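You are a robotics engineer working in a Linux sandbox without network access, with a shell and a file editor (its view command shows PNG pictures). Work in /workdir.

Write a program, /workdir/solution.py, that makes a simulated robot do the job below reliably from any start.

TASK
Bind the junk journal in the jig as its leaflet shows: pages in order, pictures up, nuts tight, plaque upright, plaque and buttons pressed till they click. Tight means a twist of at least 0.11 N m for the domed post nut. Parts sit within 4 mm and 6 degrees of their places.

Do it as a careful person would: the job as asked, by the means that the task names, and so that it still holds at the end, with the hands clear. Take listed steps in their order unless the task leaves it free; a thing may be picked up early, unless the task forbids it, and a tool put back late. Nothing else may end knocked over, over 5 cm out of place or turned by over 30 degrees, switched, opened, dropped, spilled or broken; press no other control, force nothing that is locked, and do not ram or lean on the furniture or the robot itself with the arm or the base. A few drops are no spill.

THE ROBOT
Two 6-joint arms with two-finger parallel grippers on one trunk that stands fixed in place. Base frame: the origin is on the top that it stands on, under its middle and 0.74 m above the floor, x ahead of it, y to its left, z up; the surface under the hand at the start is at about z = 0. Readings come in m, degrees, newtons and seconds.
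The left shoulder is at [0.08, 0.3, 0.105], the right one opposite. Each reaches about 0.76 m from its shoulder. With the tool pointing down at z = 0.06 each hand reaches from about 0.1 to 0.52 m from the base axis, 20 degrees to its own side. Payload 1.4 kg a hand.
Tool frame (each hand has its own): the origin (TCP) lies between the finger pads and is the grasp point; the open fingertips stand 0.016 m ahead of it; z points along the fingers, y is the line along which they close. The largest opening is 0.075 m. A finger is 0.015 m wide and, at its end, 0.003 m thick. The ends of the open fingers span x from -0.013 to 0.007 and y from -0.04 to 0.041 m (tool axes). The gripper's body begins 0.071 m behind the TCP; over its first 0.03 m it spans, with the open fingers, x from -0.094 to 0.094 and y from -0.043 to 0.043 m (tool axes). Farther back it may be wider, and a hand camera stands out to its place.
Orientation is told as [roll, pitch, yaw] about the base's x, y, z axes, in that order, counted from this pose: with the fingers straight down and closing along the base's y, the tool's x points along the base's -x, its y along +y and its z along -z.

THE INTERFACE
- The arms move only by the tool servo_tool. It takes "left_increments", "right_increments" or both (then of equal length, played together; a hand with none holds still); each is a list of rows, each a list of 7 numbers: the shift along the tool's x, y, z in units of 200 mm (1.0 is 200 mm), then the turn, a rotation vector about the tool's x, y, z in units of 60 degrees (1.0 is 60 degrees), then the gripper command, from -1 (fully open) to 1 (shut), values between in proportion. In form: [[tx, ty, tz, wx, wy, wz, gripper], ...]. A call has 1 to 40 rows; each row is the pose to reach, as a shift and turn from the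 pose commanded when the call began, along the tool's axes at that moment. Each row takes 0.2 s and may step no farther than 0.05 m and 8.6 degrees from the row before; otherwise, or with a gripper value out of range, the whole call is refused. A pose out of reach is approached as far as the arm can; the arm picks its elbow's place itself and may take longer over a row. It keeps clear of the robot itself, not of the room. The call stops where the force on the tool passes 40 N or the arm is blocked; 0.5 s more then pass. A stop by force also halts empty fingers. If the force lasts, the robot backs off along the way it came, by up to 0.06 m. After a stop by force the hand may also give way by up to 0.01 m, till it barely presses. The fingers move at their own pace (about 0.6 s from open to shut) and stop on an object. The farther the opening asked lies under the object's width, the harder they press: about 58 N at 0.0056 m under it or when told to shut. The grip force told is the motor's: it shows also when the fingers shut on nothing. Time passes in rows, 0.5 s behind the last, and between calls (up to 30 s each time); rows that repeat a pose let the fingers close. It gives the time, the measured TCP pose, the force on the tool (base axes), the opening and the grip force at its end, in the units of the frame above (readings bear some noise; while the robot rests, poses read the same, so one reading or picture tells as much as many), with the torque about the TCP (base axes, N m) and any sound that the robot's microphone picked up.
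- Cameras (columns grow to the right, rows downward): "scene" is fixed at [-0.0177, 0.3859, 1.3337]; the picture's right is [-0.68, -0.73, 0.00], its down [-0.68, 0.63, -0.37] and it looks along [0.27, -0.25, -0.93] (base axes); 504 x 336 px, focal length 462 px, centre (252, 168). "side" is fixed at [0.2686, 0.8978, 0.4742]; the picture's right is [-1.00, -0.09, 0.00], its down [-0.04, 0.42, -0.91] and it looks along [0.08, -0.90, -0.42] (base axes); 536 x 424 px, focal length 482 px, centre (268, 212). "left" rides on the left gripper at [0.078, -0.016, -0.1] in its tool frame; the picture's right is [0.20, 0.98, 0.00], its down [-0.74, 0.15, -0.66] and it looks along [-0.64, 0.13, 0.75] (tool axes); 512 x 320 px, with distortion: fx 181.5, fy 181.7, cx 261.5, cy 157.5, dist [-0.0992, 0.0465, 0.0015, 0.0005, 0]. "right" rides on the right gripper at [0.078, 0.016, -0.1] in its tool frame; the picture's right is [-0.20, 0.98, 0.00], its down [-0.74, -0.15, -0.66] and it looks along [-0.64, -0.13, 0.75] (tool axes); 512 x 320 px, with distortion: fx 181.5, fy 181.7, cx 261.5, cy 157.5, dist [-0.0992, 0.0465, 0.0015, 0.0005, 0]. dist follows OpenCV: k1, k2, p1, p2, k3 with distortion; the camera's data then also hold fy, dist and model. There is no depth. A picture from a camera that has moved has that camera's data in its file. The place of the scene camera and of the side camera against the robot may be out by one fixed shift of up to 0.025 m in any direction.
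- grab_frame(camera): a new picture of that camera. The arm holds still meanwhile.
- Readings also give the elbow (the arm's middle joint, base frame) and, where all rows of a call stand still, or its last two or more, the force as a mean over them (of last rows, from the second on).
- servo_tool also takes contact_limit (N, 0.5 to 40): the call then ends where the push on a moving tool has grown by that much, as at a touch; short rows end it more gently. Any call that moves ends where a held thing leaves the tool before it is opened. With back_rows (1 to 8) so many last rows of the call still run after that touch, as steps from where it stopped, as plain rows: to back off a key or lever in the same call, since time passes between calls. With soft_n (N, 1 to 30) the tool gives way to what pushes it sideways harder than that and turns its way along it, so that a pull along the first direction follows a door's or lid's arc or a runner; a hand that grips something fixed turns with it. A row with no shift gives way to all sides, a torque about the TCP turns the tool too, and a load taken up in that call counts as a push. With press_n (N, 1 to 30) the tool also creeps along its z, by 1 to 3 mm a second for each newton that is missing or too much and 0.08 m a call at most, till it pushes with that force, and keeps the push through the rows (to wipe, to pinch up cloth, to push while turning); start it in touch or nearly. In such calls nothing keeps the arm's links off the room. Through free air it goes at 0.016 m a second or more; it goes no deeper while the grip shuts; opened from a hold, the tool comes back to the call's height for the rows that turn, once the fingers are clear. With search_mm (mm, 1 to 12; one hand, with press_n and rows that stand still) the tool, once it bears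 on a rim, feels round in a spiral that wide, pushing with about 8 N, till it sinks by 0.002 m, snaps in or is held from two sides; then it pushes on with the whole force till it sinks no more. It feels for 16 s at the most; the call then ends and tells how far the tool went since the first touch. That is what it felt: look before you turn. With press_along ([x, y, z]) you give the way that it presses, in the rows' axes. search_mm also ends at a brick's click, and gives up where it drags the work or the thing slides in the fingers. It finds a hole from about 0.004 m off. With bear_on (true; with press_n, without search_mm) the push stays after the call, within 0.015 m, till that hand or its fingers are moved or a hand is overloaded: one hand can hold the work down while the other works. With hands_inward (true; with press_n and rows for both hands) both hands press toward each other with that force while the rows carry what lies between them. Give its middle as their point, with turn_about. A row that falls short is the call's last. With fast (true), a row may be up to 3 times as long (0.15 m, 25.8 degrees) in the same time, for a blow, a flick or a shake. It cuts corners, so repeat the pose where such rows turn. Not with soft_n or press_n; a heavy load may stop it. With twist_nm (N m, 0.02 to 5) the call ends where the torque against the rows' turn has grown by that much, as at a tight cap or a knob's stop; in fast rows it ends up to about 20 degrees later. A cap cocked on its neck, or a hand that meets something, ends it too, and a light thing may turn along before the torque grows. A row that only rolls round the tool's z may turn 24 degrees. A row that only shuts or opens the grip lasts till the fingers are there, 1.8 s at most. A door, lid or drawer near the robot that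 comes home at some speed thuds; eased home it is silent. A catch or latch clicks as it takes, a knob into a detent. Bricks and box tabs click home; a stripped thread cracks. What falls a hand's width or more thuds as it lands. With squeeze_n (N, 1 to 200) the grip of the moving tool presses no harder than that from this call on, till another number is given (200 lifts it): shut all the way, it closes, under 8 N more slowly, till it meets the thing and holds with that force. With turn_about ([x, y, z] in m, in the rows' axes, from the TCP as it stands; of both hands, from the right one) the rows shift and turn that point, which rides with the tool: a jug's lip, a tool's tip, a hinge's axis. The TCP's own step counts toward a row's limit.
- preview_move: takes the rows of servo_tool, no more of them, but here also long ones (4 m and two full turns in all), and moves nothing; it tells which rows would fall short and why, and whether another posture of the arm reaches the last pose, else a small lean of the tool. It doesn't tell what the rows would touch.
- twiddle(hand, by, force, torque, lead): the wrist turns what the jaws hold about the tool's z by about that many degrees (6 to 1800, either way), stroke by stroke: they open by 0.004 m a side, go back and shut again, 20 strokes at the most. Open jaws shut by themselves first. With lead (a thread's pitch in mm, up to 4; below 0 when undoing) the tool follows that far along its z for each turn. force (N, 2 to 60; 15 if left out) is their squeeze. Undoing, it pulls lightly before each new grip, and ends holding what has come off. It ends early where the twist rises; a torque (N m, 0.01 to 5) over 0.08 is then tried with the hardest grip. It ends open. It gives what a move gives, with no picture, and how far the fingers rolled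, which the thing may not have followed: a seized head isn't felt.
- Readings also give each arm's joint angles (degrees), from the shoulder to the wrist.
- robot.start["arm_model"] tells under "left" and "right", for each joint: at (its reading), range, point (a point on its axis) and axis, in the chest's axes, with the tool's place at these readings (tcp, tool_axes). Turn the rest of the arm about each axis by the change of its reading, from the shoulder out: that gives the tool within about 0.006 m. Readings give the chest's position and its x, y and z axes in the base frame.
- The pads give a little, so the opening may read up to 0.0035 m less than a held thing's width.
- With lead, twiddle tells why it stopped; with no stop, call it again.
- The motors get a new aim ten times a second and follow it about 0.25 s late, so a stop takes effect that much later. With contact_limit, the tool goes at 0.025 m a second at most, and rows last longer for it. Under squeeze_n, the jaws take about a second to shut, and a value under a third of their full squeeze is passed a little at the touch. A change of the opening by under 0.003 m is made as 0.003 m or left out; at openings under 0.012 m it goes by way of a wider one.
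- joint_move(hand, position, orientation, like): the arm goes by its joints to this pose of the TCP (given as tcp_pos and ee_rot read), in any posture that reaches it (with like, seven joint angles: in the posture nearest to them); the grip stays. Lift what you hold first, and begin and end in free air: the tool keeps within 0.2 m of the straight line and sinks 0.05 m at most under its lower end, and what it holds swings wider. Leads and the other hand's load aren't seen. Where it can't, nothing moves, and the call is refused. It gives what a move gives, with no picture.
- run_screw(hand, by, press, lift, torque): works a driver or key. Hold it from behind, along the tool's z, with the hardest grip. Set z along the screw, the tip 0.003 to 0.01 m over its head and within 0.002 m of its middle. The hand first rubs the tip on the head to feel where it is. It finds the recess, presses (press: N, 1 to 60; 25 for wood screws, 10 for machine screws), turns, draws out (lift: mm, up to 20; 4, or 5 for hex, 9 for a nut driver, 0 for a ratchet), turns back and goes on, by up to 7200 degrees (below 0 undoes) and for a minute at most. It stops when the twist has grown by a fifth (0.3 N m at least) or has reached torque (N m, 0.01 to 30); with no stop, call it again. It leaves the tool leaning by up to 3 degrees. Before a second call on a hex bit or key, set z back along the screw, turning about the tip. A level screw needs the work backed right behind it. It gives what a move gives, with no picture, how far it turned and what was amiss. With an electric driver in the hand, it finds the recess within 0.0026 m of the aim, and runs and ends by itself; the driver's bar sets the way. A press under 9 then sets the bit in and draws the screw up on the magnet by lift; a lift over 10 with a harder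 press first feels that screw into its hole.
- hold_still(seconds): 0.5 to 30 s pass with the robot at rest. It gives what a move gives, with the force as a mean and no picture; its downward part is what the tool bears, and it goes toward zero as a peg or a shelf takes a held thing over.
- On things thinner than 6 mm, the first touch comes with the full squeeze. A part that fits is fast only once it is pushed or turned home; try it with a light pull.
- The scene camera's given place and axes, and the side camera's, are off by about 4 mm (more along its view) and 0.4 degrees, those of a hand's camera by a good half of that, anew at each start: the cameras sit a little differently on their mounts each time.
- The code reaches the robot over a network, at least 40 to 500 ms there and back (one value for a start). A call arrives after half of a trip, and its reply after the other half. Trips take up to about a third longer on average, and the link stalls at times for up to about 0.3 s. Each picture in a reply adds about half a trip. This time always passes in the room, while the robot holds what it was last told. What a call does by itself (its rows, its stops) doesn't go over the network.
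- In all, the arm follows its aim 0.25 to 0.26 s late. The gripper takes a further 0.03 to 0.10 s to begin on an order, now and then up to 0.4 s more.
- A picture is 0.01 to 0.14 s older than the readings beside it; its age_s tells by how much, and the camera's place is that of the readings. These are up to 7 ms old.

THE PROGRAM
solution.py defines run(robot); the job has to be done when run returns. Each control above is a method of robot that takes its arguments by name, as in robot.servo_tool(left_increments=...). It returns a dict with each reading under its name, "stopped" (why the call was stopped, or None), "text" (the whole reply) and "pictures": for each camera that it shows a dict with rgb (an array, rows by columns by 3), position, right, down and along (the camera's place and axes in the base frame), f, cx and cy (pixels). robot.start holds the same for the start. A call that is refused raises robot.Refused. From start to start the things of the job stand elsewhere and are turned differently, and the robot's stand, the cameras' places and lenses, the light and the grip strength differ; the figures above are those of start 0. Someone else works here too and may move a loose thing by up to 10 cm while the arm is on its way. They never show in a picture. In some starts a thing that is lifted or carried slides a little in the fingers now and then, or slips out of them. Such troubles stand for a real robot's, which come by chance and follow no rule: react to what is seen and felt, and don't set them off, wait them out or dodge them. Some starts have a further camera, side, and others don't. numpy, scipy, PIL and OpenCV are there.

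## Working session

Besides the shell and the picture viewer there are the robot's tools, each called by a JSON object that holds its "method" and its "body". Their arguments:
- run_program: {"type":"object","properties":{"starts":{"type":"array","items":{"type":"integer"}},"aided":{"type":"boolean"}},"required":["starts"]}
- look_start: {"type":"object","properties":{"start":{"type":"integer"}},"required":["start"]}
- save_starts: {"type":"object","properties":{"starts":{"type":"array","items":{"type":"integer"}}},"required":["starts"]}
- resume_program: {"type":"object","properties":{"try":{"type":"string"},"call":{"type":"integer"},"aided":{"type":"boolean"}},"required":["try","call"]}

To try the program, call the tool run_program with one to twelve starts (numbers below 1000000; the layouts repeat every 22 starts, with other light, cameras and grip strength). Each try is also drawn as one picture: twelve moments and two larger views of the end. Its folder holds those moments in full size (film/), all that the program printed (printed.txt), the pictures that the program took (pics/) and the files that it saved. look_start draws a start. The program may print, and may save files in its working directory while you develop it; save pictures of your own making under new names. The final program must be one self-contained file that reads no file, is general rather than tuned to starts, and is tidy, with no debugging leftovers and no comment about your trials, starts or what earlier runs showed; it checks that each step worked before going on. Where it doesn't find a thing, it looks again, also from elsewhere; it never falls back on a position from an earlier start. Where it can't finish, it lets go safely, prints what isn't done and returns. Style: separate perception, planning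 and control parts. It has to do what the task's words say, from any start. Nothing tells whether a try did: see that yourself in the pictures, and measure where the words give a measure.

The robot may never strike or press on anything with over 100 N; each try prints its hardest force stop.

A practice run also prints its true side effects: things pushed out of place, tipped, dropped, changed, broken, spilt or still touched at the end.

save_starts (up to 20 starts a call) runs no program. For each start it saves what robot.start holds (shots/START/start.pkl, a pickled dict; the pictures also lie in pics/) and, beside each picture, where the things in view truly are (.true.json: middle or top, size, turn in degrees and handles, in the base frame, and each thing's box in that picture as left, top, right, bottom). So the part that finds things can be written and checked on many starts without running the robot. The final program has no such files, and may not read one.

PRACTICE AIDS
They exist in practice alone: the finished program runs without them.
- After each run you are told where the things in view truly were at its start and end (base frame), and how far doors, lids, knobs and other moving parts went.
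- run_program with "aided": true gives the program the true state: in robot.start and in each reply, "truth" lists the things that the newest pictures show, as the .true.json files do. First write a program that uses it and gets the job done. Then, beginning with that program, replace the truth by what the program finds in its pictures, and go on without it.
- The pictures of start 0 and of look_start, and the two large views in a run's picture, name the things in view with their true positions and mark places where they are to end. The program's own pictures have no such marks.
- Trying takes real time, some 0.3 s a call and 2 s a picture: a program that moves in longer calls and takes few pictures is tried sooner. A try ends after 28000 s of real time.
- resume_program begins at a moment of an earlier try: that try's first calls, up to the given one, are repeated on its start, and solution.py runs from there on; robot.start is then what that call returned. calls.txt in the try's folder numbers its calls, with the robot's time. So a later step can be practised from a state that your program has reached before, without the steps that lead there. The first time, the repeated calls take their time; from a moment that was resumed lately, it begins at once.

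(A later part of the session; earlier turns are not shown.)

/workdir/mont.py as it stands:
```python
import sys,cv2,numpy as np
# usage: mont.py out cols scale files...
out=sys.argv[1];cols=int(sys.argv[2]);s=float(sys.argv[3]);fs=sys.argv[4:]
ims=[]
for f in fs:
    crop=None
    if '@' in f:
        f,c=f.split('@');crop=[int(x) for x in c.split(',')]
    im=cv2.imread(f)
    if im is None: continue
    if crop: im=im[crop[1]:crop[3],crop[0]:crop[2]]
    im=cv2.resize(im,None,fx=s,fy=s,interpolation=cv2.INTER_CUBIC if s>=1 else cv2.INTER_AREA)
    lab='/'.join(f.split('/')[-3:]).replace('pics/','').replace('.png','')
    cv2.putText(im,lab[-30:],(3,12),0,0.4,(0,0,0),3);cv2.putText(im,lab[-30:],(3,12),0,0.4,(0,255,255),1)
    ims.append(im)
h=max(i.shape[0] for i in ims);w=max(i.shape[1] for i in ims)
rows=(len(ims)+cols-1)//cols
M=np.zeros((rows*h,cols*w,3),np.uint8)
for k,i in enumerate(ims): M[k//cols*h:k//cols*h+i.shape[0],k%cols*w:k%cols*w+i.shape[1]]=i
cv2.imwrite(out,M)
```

{"method": "run_program", "body": {"starts": [66,68,69,70,71,72,73,74,75,76,83,89]}}

```text
start 66: the program ran to its end; ended at 1942 s after 813 calls; force stops 0; side effects: none; picture: runs/034_start66/film.png
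truly, at the start (base frame, m): blue card page middle [0.396, -0.116, 0.098], turned -90.0 degrees; ledger page middle [0.243, -0.117, 0.074], turned -90.0 degrees; red card page middle [0.472, -0.116, 0.11], turned -90.0 degrees; green card page middle [0.345, -0.116, 0.09], turned -90.0 degrees; ledger page middle [0.268, -0.117, 0.078], turned -90.0 degrees; pink card page middle [0.447, -0.116, 0.106], turned -90.0 degrees; ledger page middle [0.294, -0.117, 0.082], turned -90.0 degrees; yellow card page middle [0.37, -0.116, 0.094], turned -90.0 degrees; purple card page middle [0.421, -0.116, 0.102], turned -90.0 degrees; ledger page middle [0.319, -0.117, 0.086], turned -90.0 degrees; front cover middle [0.496, -0.115, 0.117], turned -90.0 degrees; spine strip middle [0.41, 0.375, 0.018], turned -90.0 degrees; brass washer middle [0.45, 0.295, 0.018], turned 90.0 degrees; brass washer middle [0.405, 0.295, 0.018], turned 90.0 degrees; domed post nut middle [0.438, 0.44, 0.009], turned 126.0 degrees; snap button middle [0.284, 0.063, 0.004], turned -160.0 degrees
truly, at the end (base frame, m): blue card page middle [0.32, 0.143, 0.044], turned -90.0 degrees; ledger page middle [0.32, 0.143, 0.045], turned -90.0 degrees; red card page middle [0.32, 0.143, 0.046], turned -90.0 degrees; green card page middle [0.32, 0.143, 0.047], turned -90.0 degrees; ledger page middle [0.32, 0.143, 0.048], turned -90.0 degrees; pink card page middle [0.32, 0.143, 0.049], turned -90.0 degrees; ledger page middle [0.32, 0.143, 0.05], turned -90.0 degrees; yellow card page middle [0.321, 0.142, 0.051], turned -91.0 degrees; purple card page middle [0.32, 0.143, 0.052], turned -90.0 degrees; ledger page middle [0.32, 0.143, 0.053], turned -90.0 degrees; front cover middle [0.321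, 0.141, 0.057], turned -90.0 degrees; spine strip middle [0.321, 0.179, 0.06], turned -90.0 degrees; brass washer middle [0.28, 0.179, 0.063], turned 150.0 degrees; brass washer middle [0.361, 0.178, 0.063], turned 165.0 degrees; domed post nut middle [0.281, 0.179, 0.072], turned -180.0 degrees; snap button middle [0.281, 0.13, 0.062], turned -100.0 degrees
The journal is bound.

start 68: the program ran to its end; ended at 2420 s after 900 calls; force stops 0; side effects: none; picture: runs/034_start68/film.png
truly, at the start (base frame, m): blue card page middle [0.349, -0.134, 0.098], turned -92.0 degrees; ledger page middle [0.196, -0.129, 0.074], turned -92.0 degrees; red card page middle [0.426, -0.137, 0.11], turned -92.0 degrees; green card page middle [0.298, -0.132, 0.09], turned -92.0 degrees; ledger page middle [0.222, -0.129, 0.078], turned -92.0 degrees; pink card page middle [0.4, -0.136, 0.106], turned -92.0 degrees; ledger page middle [0.247, -0.13, 0.082], turned -92.0 degrees; yellow card page middle [0.324, -0.133, 0.094], turned -92.0 degrees; purple card page middle [0.375, -0.135, 0.102], turned -92.0 degrees; ledger page middle [0.273, -0.131, 0.086], turned -92.0 degrees; front cover middle [0.45, -0.138, 0.117], turned -92.0 degrees; spine strip middle [0.406, 0.37, 0.018], turned -90.0 degrees; brass washer middle [0.446, 0.29, 0.018], turned 90.0 degrees; brass washer middle [0.401, 0.29, 0.018], turned 90.0 degrees; domed post nut middle [0.275, 0.413, 0.01], turned 178.0 degrees; snap button middle [0.469, 0.105, 0.004], turned 117.0 degrees
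truly, at the end (base frame, m): blue card page middle [0.319, 0.143, 0.044], turned -90.0 degrees; ledger page middle [0.319, 0.143, 0.045], turned -90.0 degrees; red card page middle [0.319, 0.143, 0.046], turned -90.0 degrees; green card page middle [0.319, 0.143, 0.047], turned -90.0 degrees; ledger page middle [0.319, 0.143, 0.048], turned -90.0 degrees; pink card page middle [0.319, 0.143, 0.049], turned -90.0 degrees; ledger page middle [0.319, 0.143, 0.05], turned -90.0 degrees; yellow card page middle [0.319, 0.143, 0.051], turned -90.0 degrees; purple card page middle [0.321, 0.143, 0.052], turned -90.0 degrees; ledger page middle [0.319, 0.143, 0.053], turned -90.0 degrees; front cover middle [0.319, 0.141, 0.057], turned -90.0 degrees; spine strip middle [0.32, 0.179, 0.06], turned -90.0 degrees; brass washer middle [0.279, 0.178, 0.063], turned -37.0 degrees; brass washer middle [0.359, 0.179, 0.063], turned 167.0 degrees; domed post nut middle [0.36, 0.178, 0.072], turned -135.0 degrees; snap button middle [0.279, 0.131, 0.062], turned 102.0 degrees
again, because the nut isn't where it was
The journal is bound.

start 69: the program ran to its end; ended at 2349 s after 1047 calls; force stops 0; side effects: none; picture: runs/034_start69/film.png
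truly, at the start (base frame, m): blue card page middle [0.344, -0.137, 0.098], turned -72.0 degrees; ledger page middle [0.198, -0.184, 0.074], turned -72.0 degrees; red card page middle [0.417, -0.114, 0.11], turned -72.0 degrees; green card page middle [0.296, -0.153, 0.09], turned -72.0 degrees; ledger page middle [0.223, -0.176, 0.078], turned -72.0 degrees; pink card page middle [0.393, -0.122, 0.106], turned -72.0 degrees; ledger page middle [0.247, -0.168, 0.082], turned -72.0 degrees; yellow card page middle [0.32, -0.145, 0.094], turned -72.0 degrees; purple card page middle [0.369, -0.13, 0.102], turned -72.0 degrees; ledger page middle [0.271, -0.161, 0.086], turned -72.0 degrees; front cover middle [0.44, -0.107, 0.117], turned -72.0 degrees; spine strip middle [0.409, 0.343, 0.018], turned -99.0 degrees; brass washer middle [0.436, 0.258, 0.018], turned 81.0 degrees; brass washer middle [0.392, 0.265, 0.018], turned 81.0 degrees; domed post nut middle [0.459, 0.072, 0.009], turned 170.0 degrees; snap button middle [0.162, 0.076, 0.004], turned -50.0 degrees
truly, at the end (base frame, m): blue card page middle [0.319, 0.143, 0.044], turned -90.0 degrees; ledger page middle [0.319, 0.143, 0.045], turned -90.0 degrees; red card page middle [0.319, 0.142, 0.046], turned -90.0 degrees; green card page middle [0.319, 0.143, 0.047], turned -90.0 degrees; ledger page middle [0.319, 0.143, 0.048], turned -90.0 degrees; pink card page middle [0.319, 0.143, 0.049], turned -90.0 degrees; ledger page middle [0.319, 0.143, 0.05], turned -90.0 degrees; yellow card page middle [0.319, 0.142, 0.051], turned -90.0 degrees; purple card page middle [0.319, 0.142, 0.052], turned -90.0 degrees; ledger page middle [0.319, 0.142, 0.053], turned -90.0 degrees; front cover middle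 [0.319, 0.14, 0.057], turned -90.0 degrees; spine strip middle [0.319, 0.178, 0.06], turned -90.0 degrees; brass washer middle [0.279, 0.178, 0.063], turned 139.0 degrees; brass washer middle [0.359, 0.178, 0.063], turned 142.0 degrees; domed post nut middle [0.28, 0.178, 0.072], turned 73.0 degrees; snap button middle [0.311, 0.13, 0.062], turned 11.0 degrees
again, because the right arm was stopped: out of reach
again, because the right arm was stopped: out of reach
again, because the right arm was stopped: out of reach
again, because the right arm was stopped: out of reach
again, because the right arm was stopped: out of reach
again, because the right arm was stopped: out of reach
again, because the right arm was stopped: out of reach
again, because the right arm was stopped: out of reach
again, because the right arm was stopped: out of reach
again, because the right arm was stopped: out of reach
again, because the right arm was stopped: out of reach
again, because the right arm was stopped: out of reach
again, because the right arm was stopped: out of reach
again, because the right arm was stopped: out of reach
again, because the right arm was stopped: out of reach
again, because the right arm was stopped: out of reach
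again, because the right arm was stopped: out of reach
again, because joint_move was refused: it found no way there; nothing moved
again, because joint_move was refused: it found no way there; nothing moved
again, because joint_move was refused: it found no way there; nothing moved
again, because joint_move was refused: it found no way there; nothing moved
again, because joint_move was refused: it found no way there; nothing moved
again, because joint_move was refused: it found no way there; nothing moved
Not done: button; joint_move was refused: it found no way there; nothing moved.
the left arm stays where it is: joint_move was refused: it found no way there; nothing moved
the right arm stays where it is: joint_move was refused: it found no way there; nothing moved

start 70: the program ran to its end; ended at 1176 s after 500 calls; force stops 0; side effects: none; picture: runs/034_start70/film.png
truly, at the start (base frame, m): blue card page middle [0.355, -0.171, 0.098], turned -114.0 degrees; ledger page middle [0.215, -0.108, 0.074], turned -114.0 degrees; red card page middle [0.425, -0.202, 0.11], turned -114.0 degrees; green card page middle [0.308, -0.15, 0.09], turned -114.0 degrees; ledger page middle [0.239, -0.118, 0.078], turned -114.0 degrees; pink card page middle [0.401, -0.192, 0.106], turned -114.0 degrees; ledger page middle [0.262, -0.129, 0.082], turned -114.0 degrees; yellow card page middle [0.332, -0.16, 0.094], turned -114.0 degrees; purple card page middle [0.378, -0.181, 0.102], turned -114.0 degrees; ledger page middle [0.285, -0.139, 0.086], turned -114.0 degrees; front cover middle [0.447, -0.213, 0.117], turned -114.0 degrees; spine strip middle [0.36, 0.325, 0.018], turned -90.0 degrees; brass washer middle [0.4, 0.245, 0.018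], turned 90.0 degrees; brass washer middle [0.355, 0.245, 0.018], turned 90.0 degrees; domed post nut middle [0.366, 0.186, 0.009], turned 64.0 degrees; snap button middle [0.328, 0.199, 0.009], turned -10.0 degrees
truly, at the end (base frame, m): blue card page middle [0.269, 0.093, 0.045], turned -90.0 degrees; ledger page middle [0.269, 0.093, 0.045], turned -90.0 degrees; red card page middle [0.271, 0.093, 0.046], turned -90.0 degrees; green card page middle [0.269, 0.093, 0.047], turned -90.0 degrees; ledger page middle [0.269, 0.093, 0.048], turned -90.0 degrees; pink card page middle [0.27, 0.093, 0.049], turned -90.0 degrees; ledger page middle [0.27, 0.093, 0.05], turned -91.0 degrees; yellow card page middle [0.27, 0.093, 0.051], turned -89.0 degrees; purple card page middle [0.271, 0.093, 0.052], turned -89.0 degrees; ledger page middle [0.27, 0.093, 0.053], turned -89.0 degrees; front cover middle [0.451, -0.213, 0.117], turned -113.0 degrees; spine strip middle [0.36, 0.325, 0.018], turned -90.0 degrees; brass washer middle [0.4, 0.245, 0.018], turned 90.0 degrees; brass washer middle [0.355, 0.245, 0.018], turned 90.0 degrees; domed post nut middle [0.366, 0.186, 0.009], turned 64.0 degrees; snap button middle [0.328, 0.199, 0.009], turned -10.0 degrees
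again, because the cover sheet isn't where it was
again, because the cover sheet isn't where it was
again, because the cover sheet isn't where it was
again, because the cover sheet isn't where it was
Not done: cover sheet, strip, washer, washer, nut, nut, plaque, button, button; the cover sheet isn't where it was.

start 71: the program ran to its end; ended at 2295 s after 900 calls; force stops 0; side effects: none; picture: runs/034_start71/film.png
truly, at the start (base frame, m): blue card page middle [0.321, -0.106, 0.098], turned -70.0 degrees; ledger page middle [0.178, -0.159, 0.074], turned -70.0 degrees; red card page middle [0.393, -0.08, 0.11], turned -70.0 degrees; green card page middle [0.274, -0.124, 0.09], turned -70.0 degrees; ledger page middle [0.202, -0.15, 0.078], turned -70.0 degrees; pink card page middle [0.369, -0.089, 0.106], turned -70.0 degrees; ledger page middle [0.226, -0.142, 0.082], turned -70.0 degrees; yellow card page middle [0.297, -0.115, 0.094], turned -70.0 degrees; purple card page middle [0.345, -0.097, 0.102], turned -70.0 degrees; ledger page middle [0.25, -0.133, 0.086], turned -70.0 degrees; front cover middle [0.416, -0.071, 0.117], turned -70.0 degrees; spine strip middle [0.364, 0.358, 0.018], turned -98.0 degrees; brass washer middle [0.393, 0.273, 0.018], turned 82.0 degrees; brass washer middle [0.349, 0.279, 0.018], turned 82.0 degrees; domed post nut middle [0.357, 0.24, 0.017], turned 151.0 degrees; snap button middle [0.351, 0.038, 0.004], turned 168.0 degrees
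truly, at the end (base frame, m): blue card page middle [0.319, 0.142, 0.044], turned -90.0 degrees; ledger page middle [0.319, 0.142, 0.045], turned -90.0 degrees; green card page middle [0.319, 0.142, 0.047], turned -90.0 degrees; ledger page middle [0.319, 0.142, 0.048], turned -90.0 degrees; pink card page middle [0.319, 0.142, 0.049], turned -90.0 degrees; ledger page middle [0.319, 0.142, 0.05], turned -90.0 degrees; yellow card page middle [0.319, 0.142, 0.051], turned -90.0 degrees; purple card page middle [0.319, 0.142, 0.052], turned -90.0 degrees; ledger page middle [0.32, 0.142, 0.053], turned -90.0 degrees; front cover middle [0.319, 0.14, 0.057], turned -90.0 degrees; spine strip middle [0.319, 0.177, 0.06], turned -90.0 degrees; brass washer middle [0.279, 0.177, 0.063], turned 143.0 degrees; brass washer middle [0.36, 0.178, 0.063], turned 156.0 degrees; domed post nut middle [0.36, 0.177, 0.072], turned 34.0 degrees; snap button middle [0.311, 0.13, 0.062], turned -132.0 degrees; domed post nut middle [0.28, 0.177, 0.072], turned -22.0 degrees
The journal is bound.

start 72: the program ran to its end; ended at 2102 s after 908 calls; force stops 0; side effects: none; picture: runs/034_start72/film.png
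truly, at the start (base frame, m): blue card page middle [0.283, -0.532, 0.098], turned -68.0 degrees; ledger page middle [0.141, -0.589, 0.074], turned -68.0 degrees; red card page middle [0.354, -0.503, 0.11], turned -68.0 degrees; green card page middle [0.236, -0.551, 0.09], turned -68.0 degrees; ledger page middle [0.165, -0.579, 0.078], turned -68.0 degrees; pink card page middle [0.33, -0.512, 0.106], turned -68.0 degrees; ledger page middle [0.188, -0.57, 0.082], turned -68.0 degrees; yellow card page middle [0.259, -0.541, 0.094], turned -68.0 degrees; purple card page middle [0.307, -0.522, 0.102], turned -68.0 degrees; ledger page middle [0.212, -0.56, 0.086], turned -68.0 degrees; front cover middle [0.377, -0.494, 0.117], turned -68.0 degrees; spine strip middle [0.42, -0.019, 0.018], turned -91.0 degrees; brass washer middle [0.459, -0.1, 0.018], turned 89.0 degrees; domed post nut middle [0.332, -0.171, 0.009], turned -166.0 degrees; snap button middle [0.263, -0.406, 0.004], turned -62.0 degrees; domed post nut middle [0.172, -0.062, 0.009], turned -82.0 degrees
truly, at the end (base frame, m): blue card page middle [0.319, -0.259, 0.044], turned -90.0 degrees; ledger page middle [0.32, -0.259, 0.045], turned -90.0 degrees; red card page middle [0.321, -0.259, 0.046], turned -90.0 degrees; green card page middle [0.32, -0.259, 0.047], turned -90.0 degrees; ledger page middle [0.32, -0.258, 0.048], turned -90.0 degrees; pink card page middle [0.319, -0.258, 0.049], turned -90.0 degrees; ledger page middle [0.32, -0.258, 0.05], turned -90.0 degrees; yellow card page middle [0.32, -0.258, 0.051], turned -90.0 degrees; purple card page middle [0.319, -0.258, 0.052], turned -90.0 degrees; ledger page middle [0.32, -0.258, 0.053], turned -90.0 degrees; front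 cover middle [0.32, -0.26, 0.057], turned -90.0 degrees; spine strip middle [0.32, -0.222, 0.06], turned -90.0 degrees; brass washer middle [0.36, -0.222, 0.063], turned 127.0 degrees; domed post nut middle [0.36, -0.222, 0.072], turned 147.0 degrees; snap button middle [0.28, -0.27, 0.062], turned -63.0 degrees; domed post nut middle [0.28, -0.223, 0.072], turned -31.0 degrees
again, because the washer doesn't go on
The journal is bound.

start 73: the program ran to its end; ended at 2036 s after 811 calls; force stops 0; side effects: none; picture: runs/034_start73/film.png
truly, at the start (base frame, m): blue card page middle [0.343, -0.487, 0.098], turned -80.0 degrees; ledger page middle [0.192, -0.514, 0.074], turned -80.0 degrees; red card page middle [0.419, -0.474, 0.11], turned -80.0 degrees; green card page middle [0.293, -0.496, 0.09], turned -80.0 degrees; ledger page middle [0.218, -0.509, 0.078], turned -80.0 degrees; pink card page middle [0.393, -0.478, 0.106], turned -80.0 degrees; ledger page middle [0.243, -0.505, 0.082], turned -80.0 degrees; yellow card page middle [0.318, -0.492, 0.094], turned -80.0 degrees; purple card page middle [0.368, -0.483, 0.102], turned -80.0 degrees; ledger page middle [0.268, -0.5, 0.086], turned -80.0 degrees; front cover middle [0.443, -0.47, 0.117], turned -80.0 degrees; spine strip middle [0.397, -0.051, 0.018], turned -96.0 degrees; brass washer middle [0.429, -0.135, 0.018], turned 84.0 degrees; brass washer middle [0.384, -0.13, 0.018], turned 84.0 degrees; domed post nut middle [0.464, -0.345, 0.009], turned -11.0 degrees; snap button middle [0.177, -0.286, 0.004], turned -16.0 degrees
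truly, at the end (base frame, m): blue card page middle [0.32, -0.257, 0.044], turned -90.0 degrees; ledger page middle [0.321, -0.257, 0.045], turned -90.0 degrees; green card page middle [0.32, -0.257, 0.047], turned -90.0 degrees; ledger page middle [0.32, -0.257, 0.048], turned -90.0 degrees; pink card page middle [0.32, -0.257, 0.049], turned -90.0 degrees; ledger page middle [0.32, -0.257, 0.05], turned -90.0 degrees; yellow card page middle [0.32, -0.257, 0.051], turned -90.0 degrees; purple card page middle [0.32, -0.257, 0.052], turned -90.0 degrees; ledger page middle [0.32, -0.257, 0.053], turned -90.0 degrees; front cover middle [0.321, -0.259, 0.057], turned -90.0 degrees; spine strip middle [0.32, -0.221, 0.06], turned -90.0 degrees; brass washer middle [0.281, -0.221, 0.063], turned 173.0 degrees; brass washer middle [0.361, -0.222, 0.063], turned 172.0 degrees; domed post nut middle [0.36, -0.222, 0.072], turned 50.0 degrees; snap button middle [0.281, -0.269, 0.062], turned 150.0 degrees; domed post nut middle [0.28, -0.222, 0.072], turned 112.0 degrees
again, because the plaque isn't where it was
The journal is bound.

start 74: the program ran to its end; ended at 2191 s after 919 calls; force stops 0; side effects: none; picture: runs/034_start74/film.png
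truly, at the start (base frame, m): blue card page middle [0.357, -0.084, 0.098], turned -69.0 degrees; ledger page middle [0.214, -0.138, 0.074], turned -69.0 degrees; red card page middle [0.428, -0.057, 0.11], turned -69.0 degrees; green card page middle [0.309, -0.102, 0.09], turned -69.0 degrees; ledger page middle [0.237, -0.129, 0.078], turned -69.0 degrees; pink card page middle [0.404, -0.066, 0.106], turned -69.0 degrees; ledger page middle [0.261, -0.12, 0.082], turned -69.0 degrees; yellow card page middle [0.333, -0.093, 0.094], turned -69.0 degrees; purple card page middle [0.381, -0.075, 0.102], turned -69.0 degrees; ledger page middle [0.285, -0.111, 0.086], turned -69.0 degrees; front cover middle [0.451, -0.049, 0.117], turned -69.0 degrees; spine strip middle [0.41, 0.375, 0.018], turned -90.0 degrees; brass washer middle [0.45, 0.295, 0.018], turned 90.0 degrees; brass washer middle [0.405, 0.295, 0.018], turned 90.0 degrees; domed post nut middle [0.511, 0.317, 0.009], turned -113.0 degrees; snap button middle [0.224, 0.317, 0.004], turned 53.0 degrees
truly, at the end (base frame, m): red card page middle [0.32, 0.142, 0.046], turned -90.0 degrees; green card page middle [0.319, 0.142, 0.047], turned -90.0 degrees; pink card page middle [0.32, 0.142, 0.049], turned -90.0 degrees; yellow card page middle [0.319, 0.143, 0.051], turned -90.0 degrees; ledger page middle [0.32, 0.143, 0.053], turned -90.0 degrees; front cover middle [0.319, 0.141, 0.057], turned -90.0 degrees; spine strip middle [0.319, 0.178, 0.06], turned -90.0 degrees; brass washer middle [0.28, 0.178, 0.063], turned -6.0 degrees; brass washer middle [0.36, 0.178, 0.063], turned 164.0 degrees; domed post nut middle [0.36, 0.178, 0.072], turned -141.0 degrees; snap button middle [0.311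, 0.131, 0.062], turned -97.0 degrees; domed post nut middle [0.28, 0.178, 0.072], turned 5.0 degrees; snap button middle [0.279, 0.131, 0.062], turned 172.0 degrees; title plaque middle [0.347, 0.13, 0.062], turned -90.0 degrees; findings board middle [0.363, 0.331, 0.011], turned -90.0 degrees; back cover middle [0.32, 0.14, 0.056], turned -90.0 degrees
The journal is bound.

start 75: the program ran to its end; ended at 2234 s after 864 calls; force stops 0; side effects: none; picture: runs/034_start75/film.png
truly, at the start (base frame, m): blue card page middle [0.365, -0.1, 0.098], turned -109.0 degrees; ledger page middle [0.22, -0.05, 0.074], turned -109.0 degrees; red card page middle [0.437, -0.125, 0.11], turned -109.0 degrees; green card page middle [0.317, -0.084, 0.09], turned -109.0 degrees; ledger page middle [0.244, -0.059, 0.078], turned -109.0 degrees; pink card page middle [0.413, -0.117, 0.106], turned -109.0 degrees; ledger page middle [0.269, -0.067, 0.082], turned -109.0 degrees; yellow card page middle [0.341, -0.092, 0.094], turned -109.0 degrees; purple card page middle [0.389, -0.108, 0.102], turned -109.0 degrees; ledger page middle [0.293, -0.075, 0.086], turned -109.0 degrees; front cover middle [0.46, -0.133, 0.117], turned -109.0 degrees; spine strip middle [0.41, 0.375, 0.018], turned -90.0 degrees; brass washer middle [0.45, 0.295, 0.018], turned 90.0 degrees; brass washer middle [0.405, 0.295, 0.018], turned 90.0 degrees; domed post nut middle [0.148, 0.162, 0.009], turned -121.0 degrees; snap button middle [0.168, 0.116, 0.004], turned -74.0 degrees
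truly, at the end (base frame, m): blue card page middle [0.32, 0.143, 0.044], turned -90.0 degrees; ledger page middle [0.319, 0.143, 0.045], turned -91.0 degrees; red card page middle [0.321, 0.142, 0.046], turned -90.0 degrees; green card page middle [0.319, 0.143, 0.047], turned -90.0 degrees; ledger page middle [0.319, 0.142, 0.048], turned -91.0 degrees; pink card page middle [0.32, 0.143, 0.049], turned -90.0 degrees; ledger page middle [0.32, 0.142, 0.05], turned -90.0 degrees; yellow card page middle [0.321, 0.143, 0.051], turned -90.0 degrees; purple card page middle [0.319, 0.143, 0.052], turned -90.0 degrees; ledger page middle [0.319, 0.143, 0.053], turned -90.0 degrees; front cover middle [0.319, 0.141, 0.057], turned -90.0 degrees; spine strip middle [0.319, 0.178, 0.06], turned -89.0 degrees; brass washer middle [0.28, 0.178, 0.063], turned 148.0 degrees; brass washer middle [0.359, 0.178, 0.063], turned 169.0 degrees; domed post nut middle [0.36, 0.178, 0.072], turned 137.0 degrees; snap button middle [0.279, 0.131, 0.062], turned -37.0 degrees
again, because the button isn't where it was
The journal is bound.

start 76: the program ran to its end; ended at 2079 s after 883 calls; force stops 0; side effects: none; picture: runs/034_start76/film.png
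truly, at the start (base frame, m): blue card page middle [0.335, -0.074, 0.098], turned -67.0 degrees; ledger page middle [0.194, -0.133, 0.074], turned -67.0 degrees; red card page middle [0.405, -0.044, 0.11], turned -67.0 degrees; green card page middle [0.288, -0.093, 0.09], turned -67.0 degrees; ledger page middle [0.217, -0.123, 0.078], turned -67.0 degrees; pink card page middle [0.382, -0.054, 0.106], turned -67.0 degrees; ledger page middle [0.241, -0.113, 0.082], turned -67.0 degrees; yellow card page middle [0.311, -0.083, 0.094], turned -67.0 degrees; purple card page middle [0.358, -0.064, 0.102], turned -67.0 degrees; ledger page middle [0.264, -0.103, 0.086], turned -67.0 degrees; front cover middle [0.428, -0.035, 0.117], turned -67.0 degrees; spine strip middle [0.368, 0.292, 0.018], turned -95.0 degrees; brass washer middle [0.401, 0.209, 0.018], turned 85.0 degrees; brass washer middle [0.356, 0.213, 0.018], turned 85.0 degrees; domed post nut middle [0.442, 0.387, 0.009], turned -137.0 degrees; snap button middle [0.158, 0.3, 0.004], turned -112.0 degrees
truly, at the end (base frame, m): blue card page middle [0.271, 0.093, 0.044], turned -90.0 degrees; ledger page middle [0.27, 0.093, 0.045], turned -90.0 degrees; green card page middle [0.27, 0.093, 0.047], turned -90.0 degrees; ledger page middle [0.27, 0.093, 0.048], turned -90.0 degrees; ledger page middle [0.271, 0.093, 0.05], turned -90.0 degrees; yellow card page middle [0.271, 0.093, 0.051], turned -90.0 degrees; purple card page middle [0.271, 0.092, 0.052], turned -91.0 degrees; ledger page middle [0.27, 0.093, 0.053], turned -90.0 degrees; front cover middle [0.27, 0.09, 0.057], turned -90.0 degrees; spine strip middle [0.27, 0.129, 0.06], turned -90.0 degrees; brass washer middle [0.311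, 0.128, 0.063], turned 141.0 degrees; domed post nut middle [0.31, 0.128, 0.072], turned -176.0 degrees; snap button middle [0.23, 0.081, 0.062], turned 38.0 degrees; domed post nut middle [0.23, 0.128, 0.072], turned 61.0 degrees; snap button middle [0.262, 0.08, 0.062], turned -121.0 degrees; title plaque middle [0.298, 0.08, 0.062], turned -90.0 degrees
again, because the ledger sheet isn't where it was
The journal is bound.

start 83: the program ran to its end; ended at 2088 s after 872 calls; force stops 0; side effects: none; picture: runs/034_start83/film.png
truly, at the start (base frame, m): blue card page middle [0.321, -0.144, 0.098], turned -93.0 degrees; ledger page middle [0.168, -0.137, 0.074], turned -93.0 degrees; red card page middle [0.398, -0.147, 0.11], turned -93.0 degrees; green card page middle [0.27, -0.141, 0.09], turned -93.0 degrees; ledger page middle [0.194, -0.138, 0.078], turned -93.0 degrees; pink card page middle [0.372, -0.146, 0.106], turned -93.0 degrees; ledger page middle [0.219, -0.139, 0.082], turned -93.0 degrees; yellow card page middle [0.296, -0.143, 0.094], turned -93.0 degrees; purple card page middle [0.347, -0.145, 0.102], turned -93.0 degrees; ledger page middle [0.245, -0.14, 0.086], turned -93.0 degrees; front cover middle [0.422, -0.148, 0.117], turned -93.0 degrees; spine strip middle [0.364, 0.353, 0.018], turned -91.0 degrees; brass washer middle [0.403, 0.272, 0.018], turned 89.0 degrees; brass washer middle [0.358, 0.273, 0.018], turned 89.0 degrees; domed post nut middle [0.186, 0.319, 0.01], turned 89.0 degrees; snap button middle [0.187, 0.097, 0.004], turned 136.0 degrees
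truly, at the end (base frame, m): blue card page middle [0.32, 0.143, 0.044], turned -90.0 degrees; ledger page middle [0.32, 0.143, 0.045], turned -90.0 degrees; red card page middle [0.32, 0.143, 0.046], turned -90.0 degrees; green card page middle [0.32, 0.143, 0.047], turned -90.0 degrees; ledger page middle [0.32, 0.142, 0.048], turned -89.0 degrees; pink card page middle [0.321, 0.143, 0.049], turned -90.0 degrees; ledger page middle [0.32, 0.143, 0.05], turned -90.0 degrees; yellow card page middle [0.32, 0.142, 0.051], turned -90.0 degrees; purple card page middle [0.32, 0.142, 0.052], turned -90.0 degrees; ledger page middle [0.32, 0.143, 0.053], turned -90.0 degrees; front cover middle [0.32, 0.141, 0.057], turned -90.0 degrees; spine strip middle [0.321, 0.179, 0.06], turned -90.0 degrees; brass washer middle [0.28, 0.178, 0.063], turned 149.0 degrees; brass washer middle [0.36, 0.178, 0.063], turned 165.0 degrees; domed post nut middle [0.36, 0.178, 0.072], turned -45.0 degrees; snap button middle [0.312, 0.131, 0.062], turned -164.0 degrees
The journal is bound.

start 89: the program ran to its end; ended at 2779 s after 1039 calls; force stops 1, the hardest at 40 N; side effects: none; picture: runs/034_start89/film.png
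truly, at the start (base frame, m): blue card page middle [0.373, -0.212, 0.098], turned -83.0 degrees; ledger page middle [0.222, -0.233, 0.074], turned -83.0 degrees; red card page middle [0.449, -0.203, 0.11], turned -83.0 degrees; green card page middle [0.323, -0.218, 0.09], turned -83.0 degrees; ledger page middle [0.247, -0.228, 0.078], turned -83.0 degrees; pink card page middle [0.424, -0.206, 0.106], turned -83.0 degrees; ledger page middle [0.267, -0.225, 0.082], turned -83.0 degrees; yellow card page middle [0.348, -0.214, 0.094], turned -83.0 degrees; purple card page middle [0.399, -0.209, 0.102], turned -83.0 degrees; ledger page middle [0.298, -0.224, 0.086], turned -83.0 degrees; front cover middle [0.467, -0.198, 0.117], turned -82.0 degrees; spine strip middle [0.31, 0.275, 0.018], turned -90.0 degrees; brass washer middle [0.35, 0.195, 0.018], turned 90.0 degrees; brass washer middle [0.305, 0.195, 0.018], turned 90.0 degrees; domed post nut middle [0.389, 0.128, 0.009], turned 15.0 degrees; snap button middle [0.091, 0.093, 0.004], turned -178.0 degrees
truly, at the end (base frame, m): blue card page middle [0.22, 0.043, 0.044], turned -90.0 degrees; ledger page middle [0.219, 0.043, 0.045], turned -90.0 degrees; red card page middle [0.22, 0.043, 0.046], turned -90.0 degrees; green card page middle [0.22, 0.043, 0.047], turned -90.0 degrees; ledger page middle [0.22, 0.043, 0.048], turned -90.0 degrees; pink card page middle [0.22, 0.043, 0.049], turned -90.0 degrees; ledger page middle [0.22, 0.043, 0.05], turned -90.0 degrees; yellow card page middle [0.22, 0.043, 0.051], turned -90.0 degrees; purple card page middle [0.219, 0.043, 0.052], turned -90.0 degrees; ledger page middle [0.22, 0.042, 0.053], turned -90.0 degrees; front cover middle [0.22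, 0.041, 0.057], turned -90.0 degrees; spine strip middle [0.22, 0.079, 0.06], turned -90.0 degrees; brass washer middle [0.18, 0.078, 0.063], turned 122.0 degrees; brass washer middle [0.261, 0.078, 0.063], turned 134.0 degrees; domed post nut middle [0.18, 0.078, 0.072], turned 46.0 degrees; snap button middle [0.18, 0.031, 0.062], turned -163.0 degrees
again, because the ledger sheet doesn't go onto the posts
again, because the right arm was stopped: out of reach
again, because the left arm was stopped: stopped in row 5 (right hand): the force on the tool passed its limit at 40 N (the readings are from after the stop); the commanded pose is now the measured one
The journal is bound.
```

```bash
cd /workdir
ls runs/034_start69/film | head -20; tail -5 runs/034_start69/calls.txt; ls runs/034_start69/pics | tail -12; ls runs/034_start70/pics | tail -22 | tr '\n' ' '
```

```text
00_0s.png
01_67s.png
02_121s.png
03_229s.png
04_357s.png
05_547s.png
06_800s.png
07_991s.png
08_1222s.png
09_1593s.png
10_1970s.png
11_2349s.png
1034 2344.8 s joint_move
1035 2346.0 s joint_move
1036 2347.3 s joint_move
1037 2348.4 s joint_move
1038 2349.2 s joint_move
959_left.json
959_left.png
968_left.json
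968_left.png
975_left.json
975_left.png
978_left.json
978_left.png
981_left.json
981_left.png
990_left.json
990_left.png
507_right.json 507_right.png 515_right.json 515_right.png 519_right.json 519_right.png 524_right.json 524_right.png 527_right.json 527_right.png 532_right.json 532_right.png 535_right.json 535_right.png 540_right.json 540_right.png 544_right.json 544_right.png 549_right.json 549_right.png 552_right.json 552_right.png 
```

View /workdir/runs/034_start69/film.png

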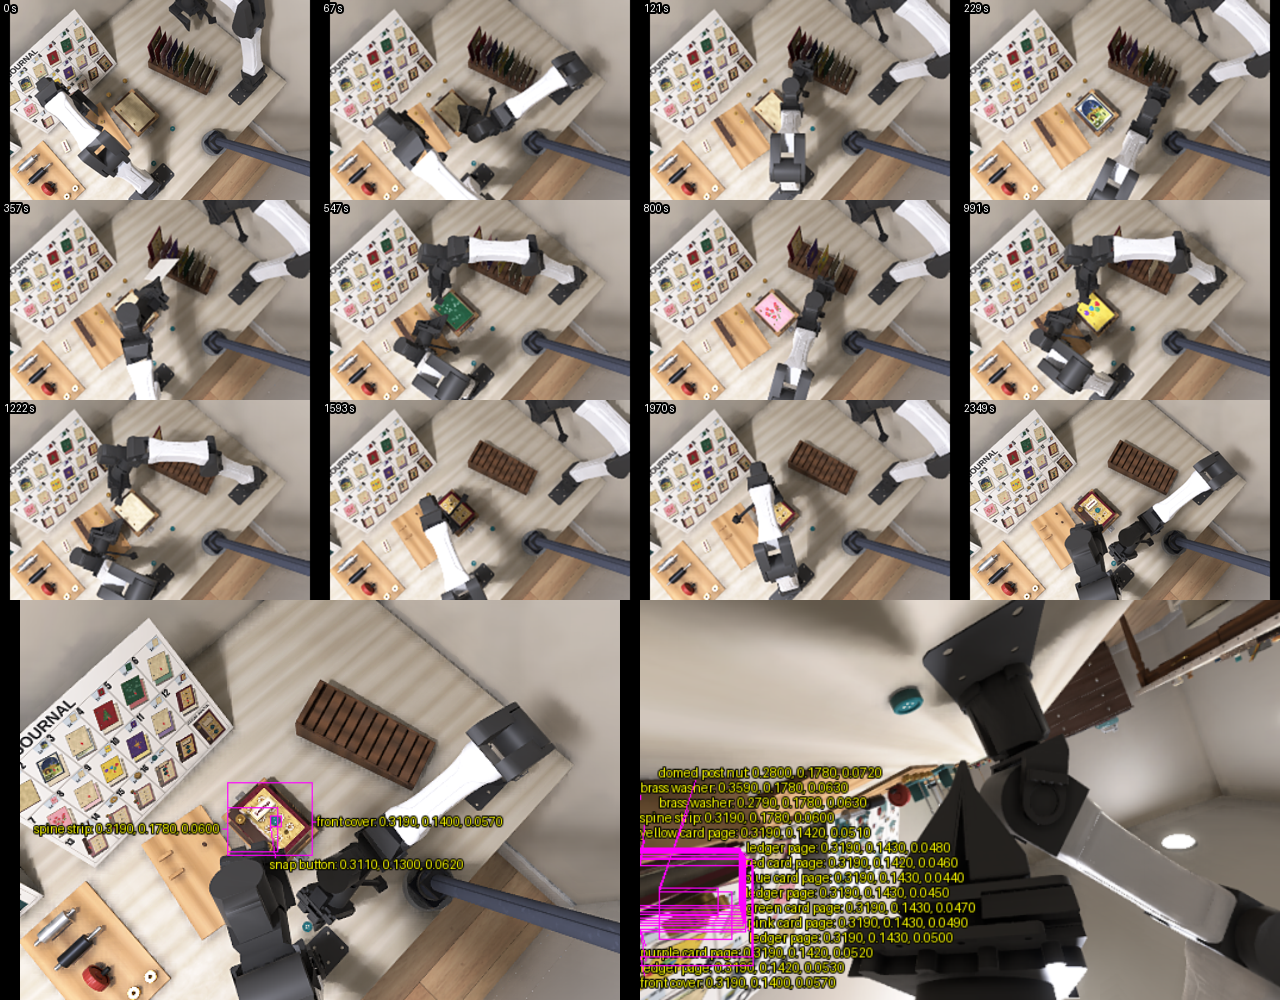

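```bash
cd /workdir && ls runs/034_start70/pics/*.png | tail -12 | tr '\n' ' '; python mont.py v/a.png 3 1 $(ls runs/034_start70/pics/*.png | tail -9); cat runs/034_start70/pics/552_right.json; cat runs/034_start70/pics/000_right.json | head -c 600
```

```text
runs/034_start70/pics/505_right.png runs/034_start70/pics/507_right.png runs/034_start70/pics/515_right.png runs/034_start70/pics/519_right.png runs/034_start70/pics/524_right.png runs/034_start70/pics/527_right.png runs/034_start70/pics/532_right.png runs/034_start70/pics/535_right.png runs/034_start70/pics/540_right.png runs/034_start70/pics/544_right.png runs/034_start70/pics/549_right.png runs/034_start70/pics/552_right.png {"position": [0.353, -0.3933, 0.1468], "right": [-0.7961, 0.5123, 0.3222], "down": [0.2738, -0.1699, 0.9467], "along": [0.5397, 0.8419, -0.0051], "f": 181.5, "cx": 261.5, "cy": 157.5, "fy": 181.7, "dist": [-0.0992, 0.0465, 0.0015, 0.0005, 0], "model": "radial", "age_s": 0.123}{"position": [0.2264, -0.2814, 0.2288], "right": [0.2034, 0.9791, 0.0044], "down": [0.7444, -0.1576, 0.6489], "along": [0.6361, -0.1287, -0.7608], "f": 181.5, "cx": 261.5, "cy": 157.5, "fy": 181.7, "dist": [-0.0992, 0.0465, 0.0015, 0.0005, 0], "model": "radial", "age_s": 0.125}
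```

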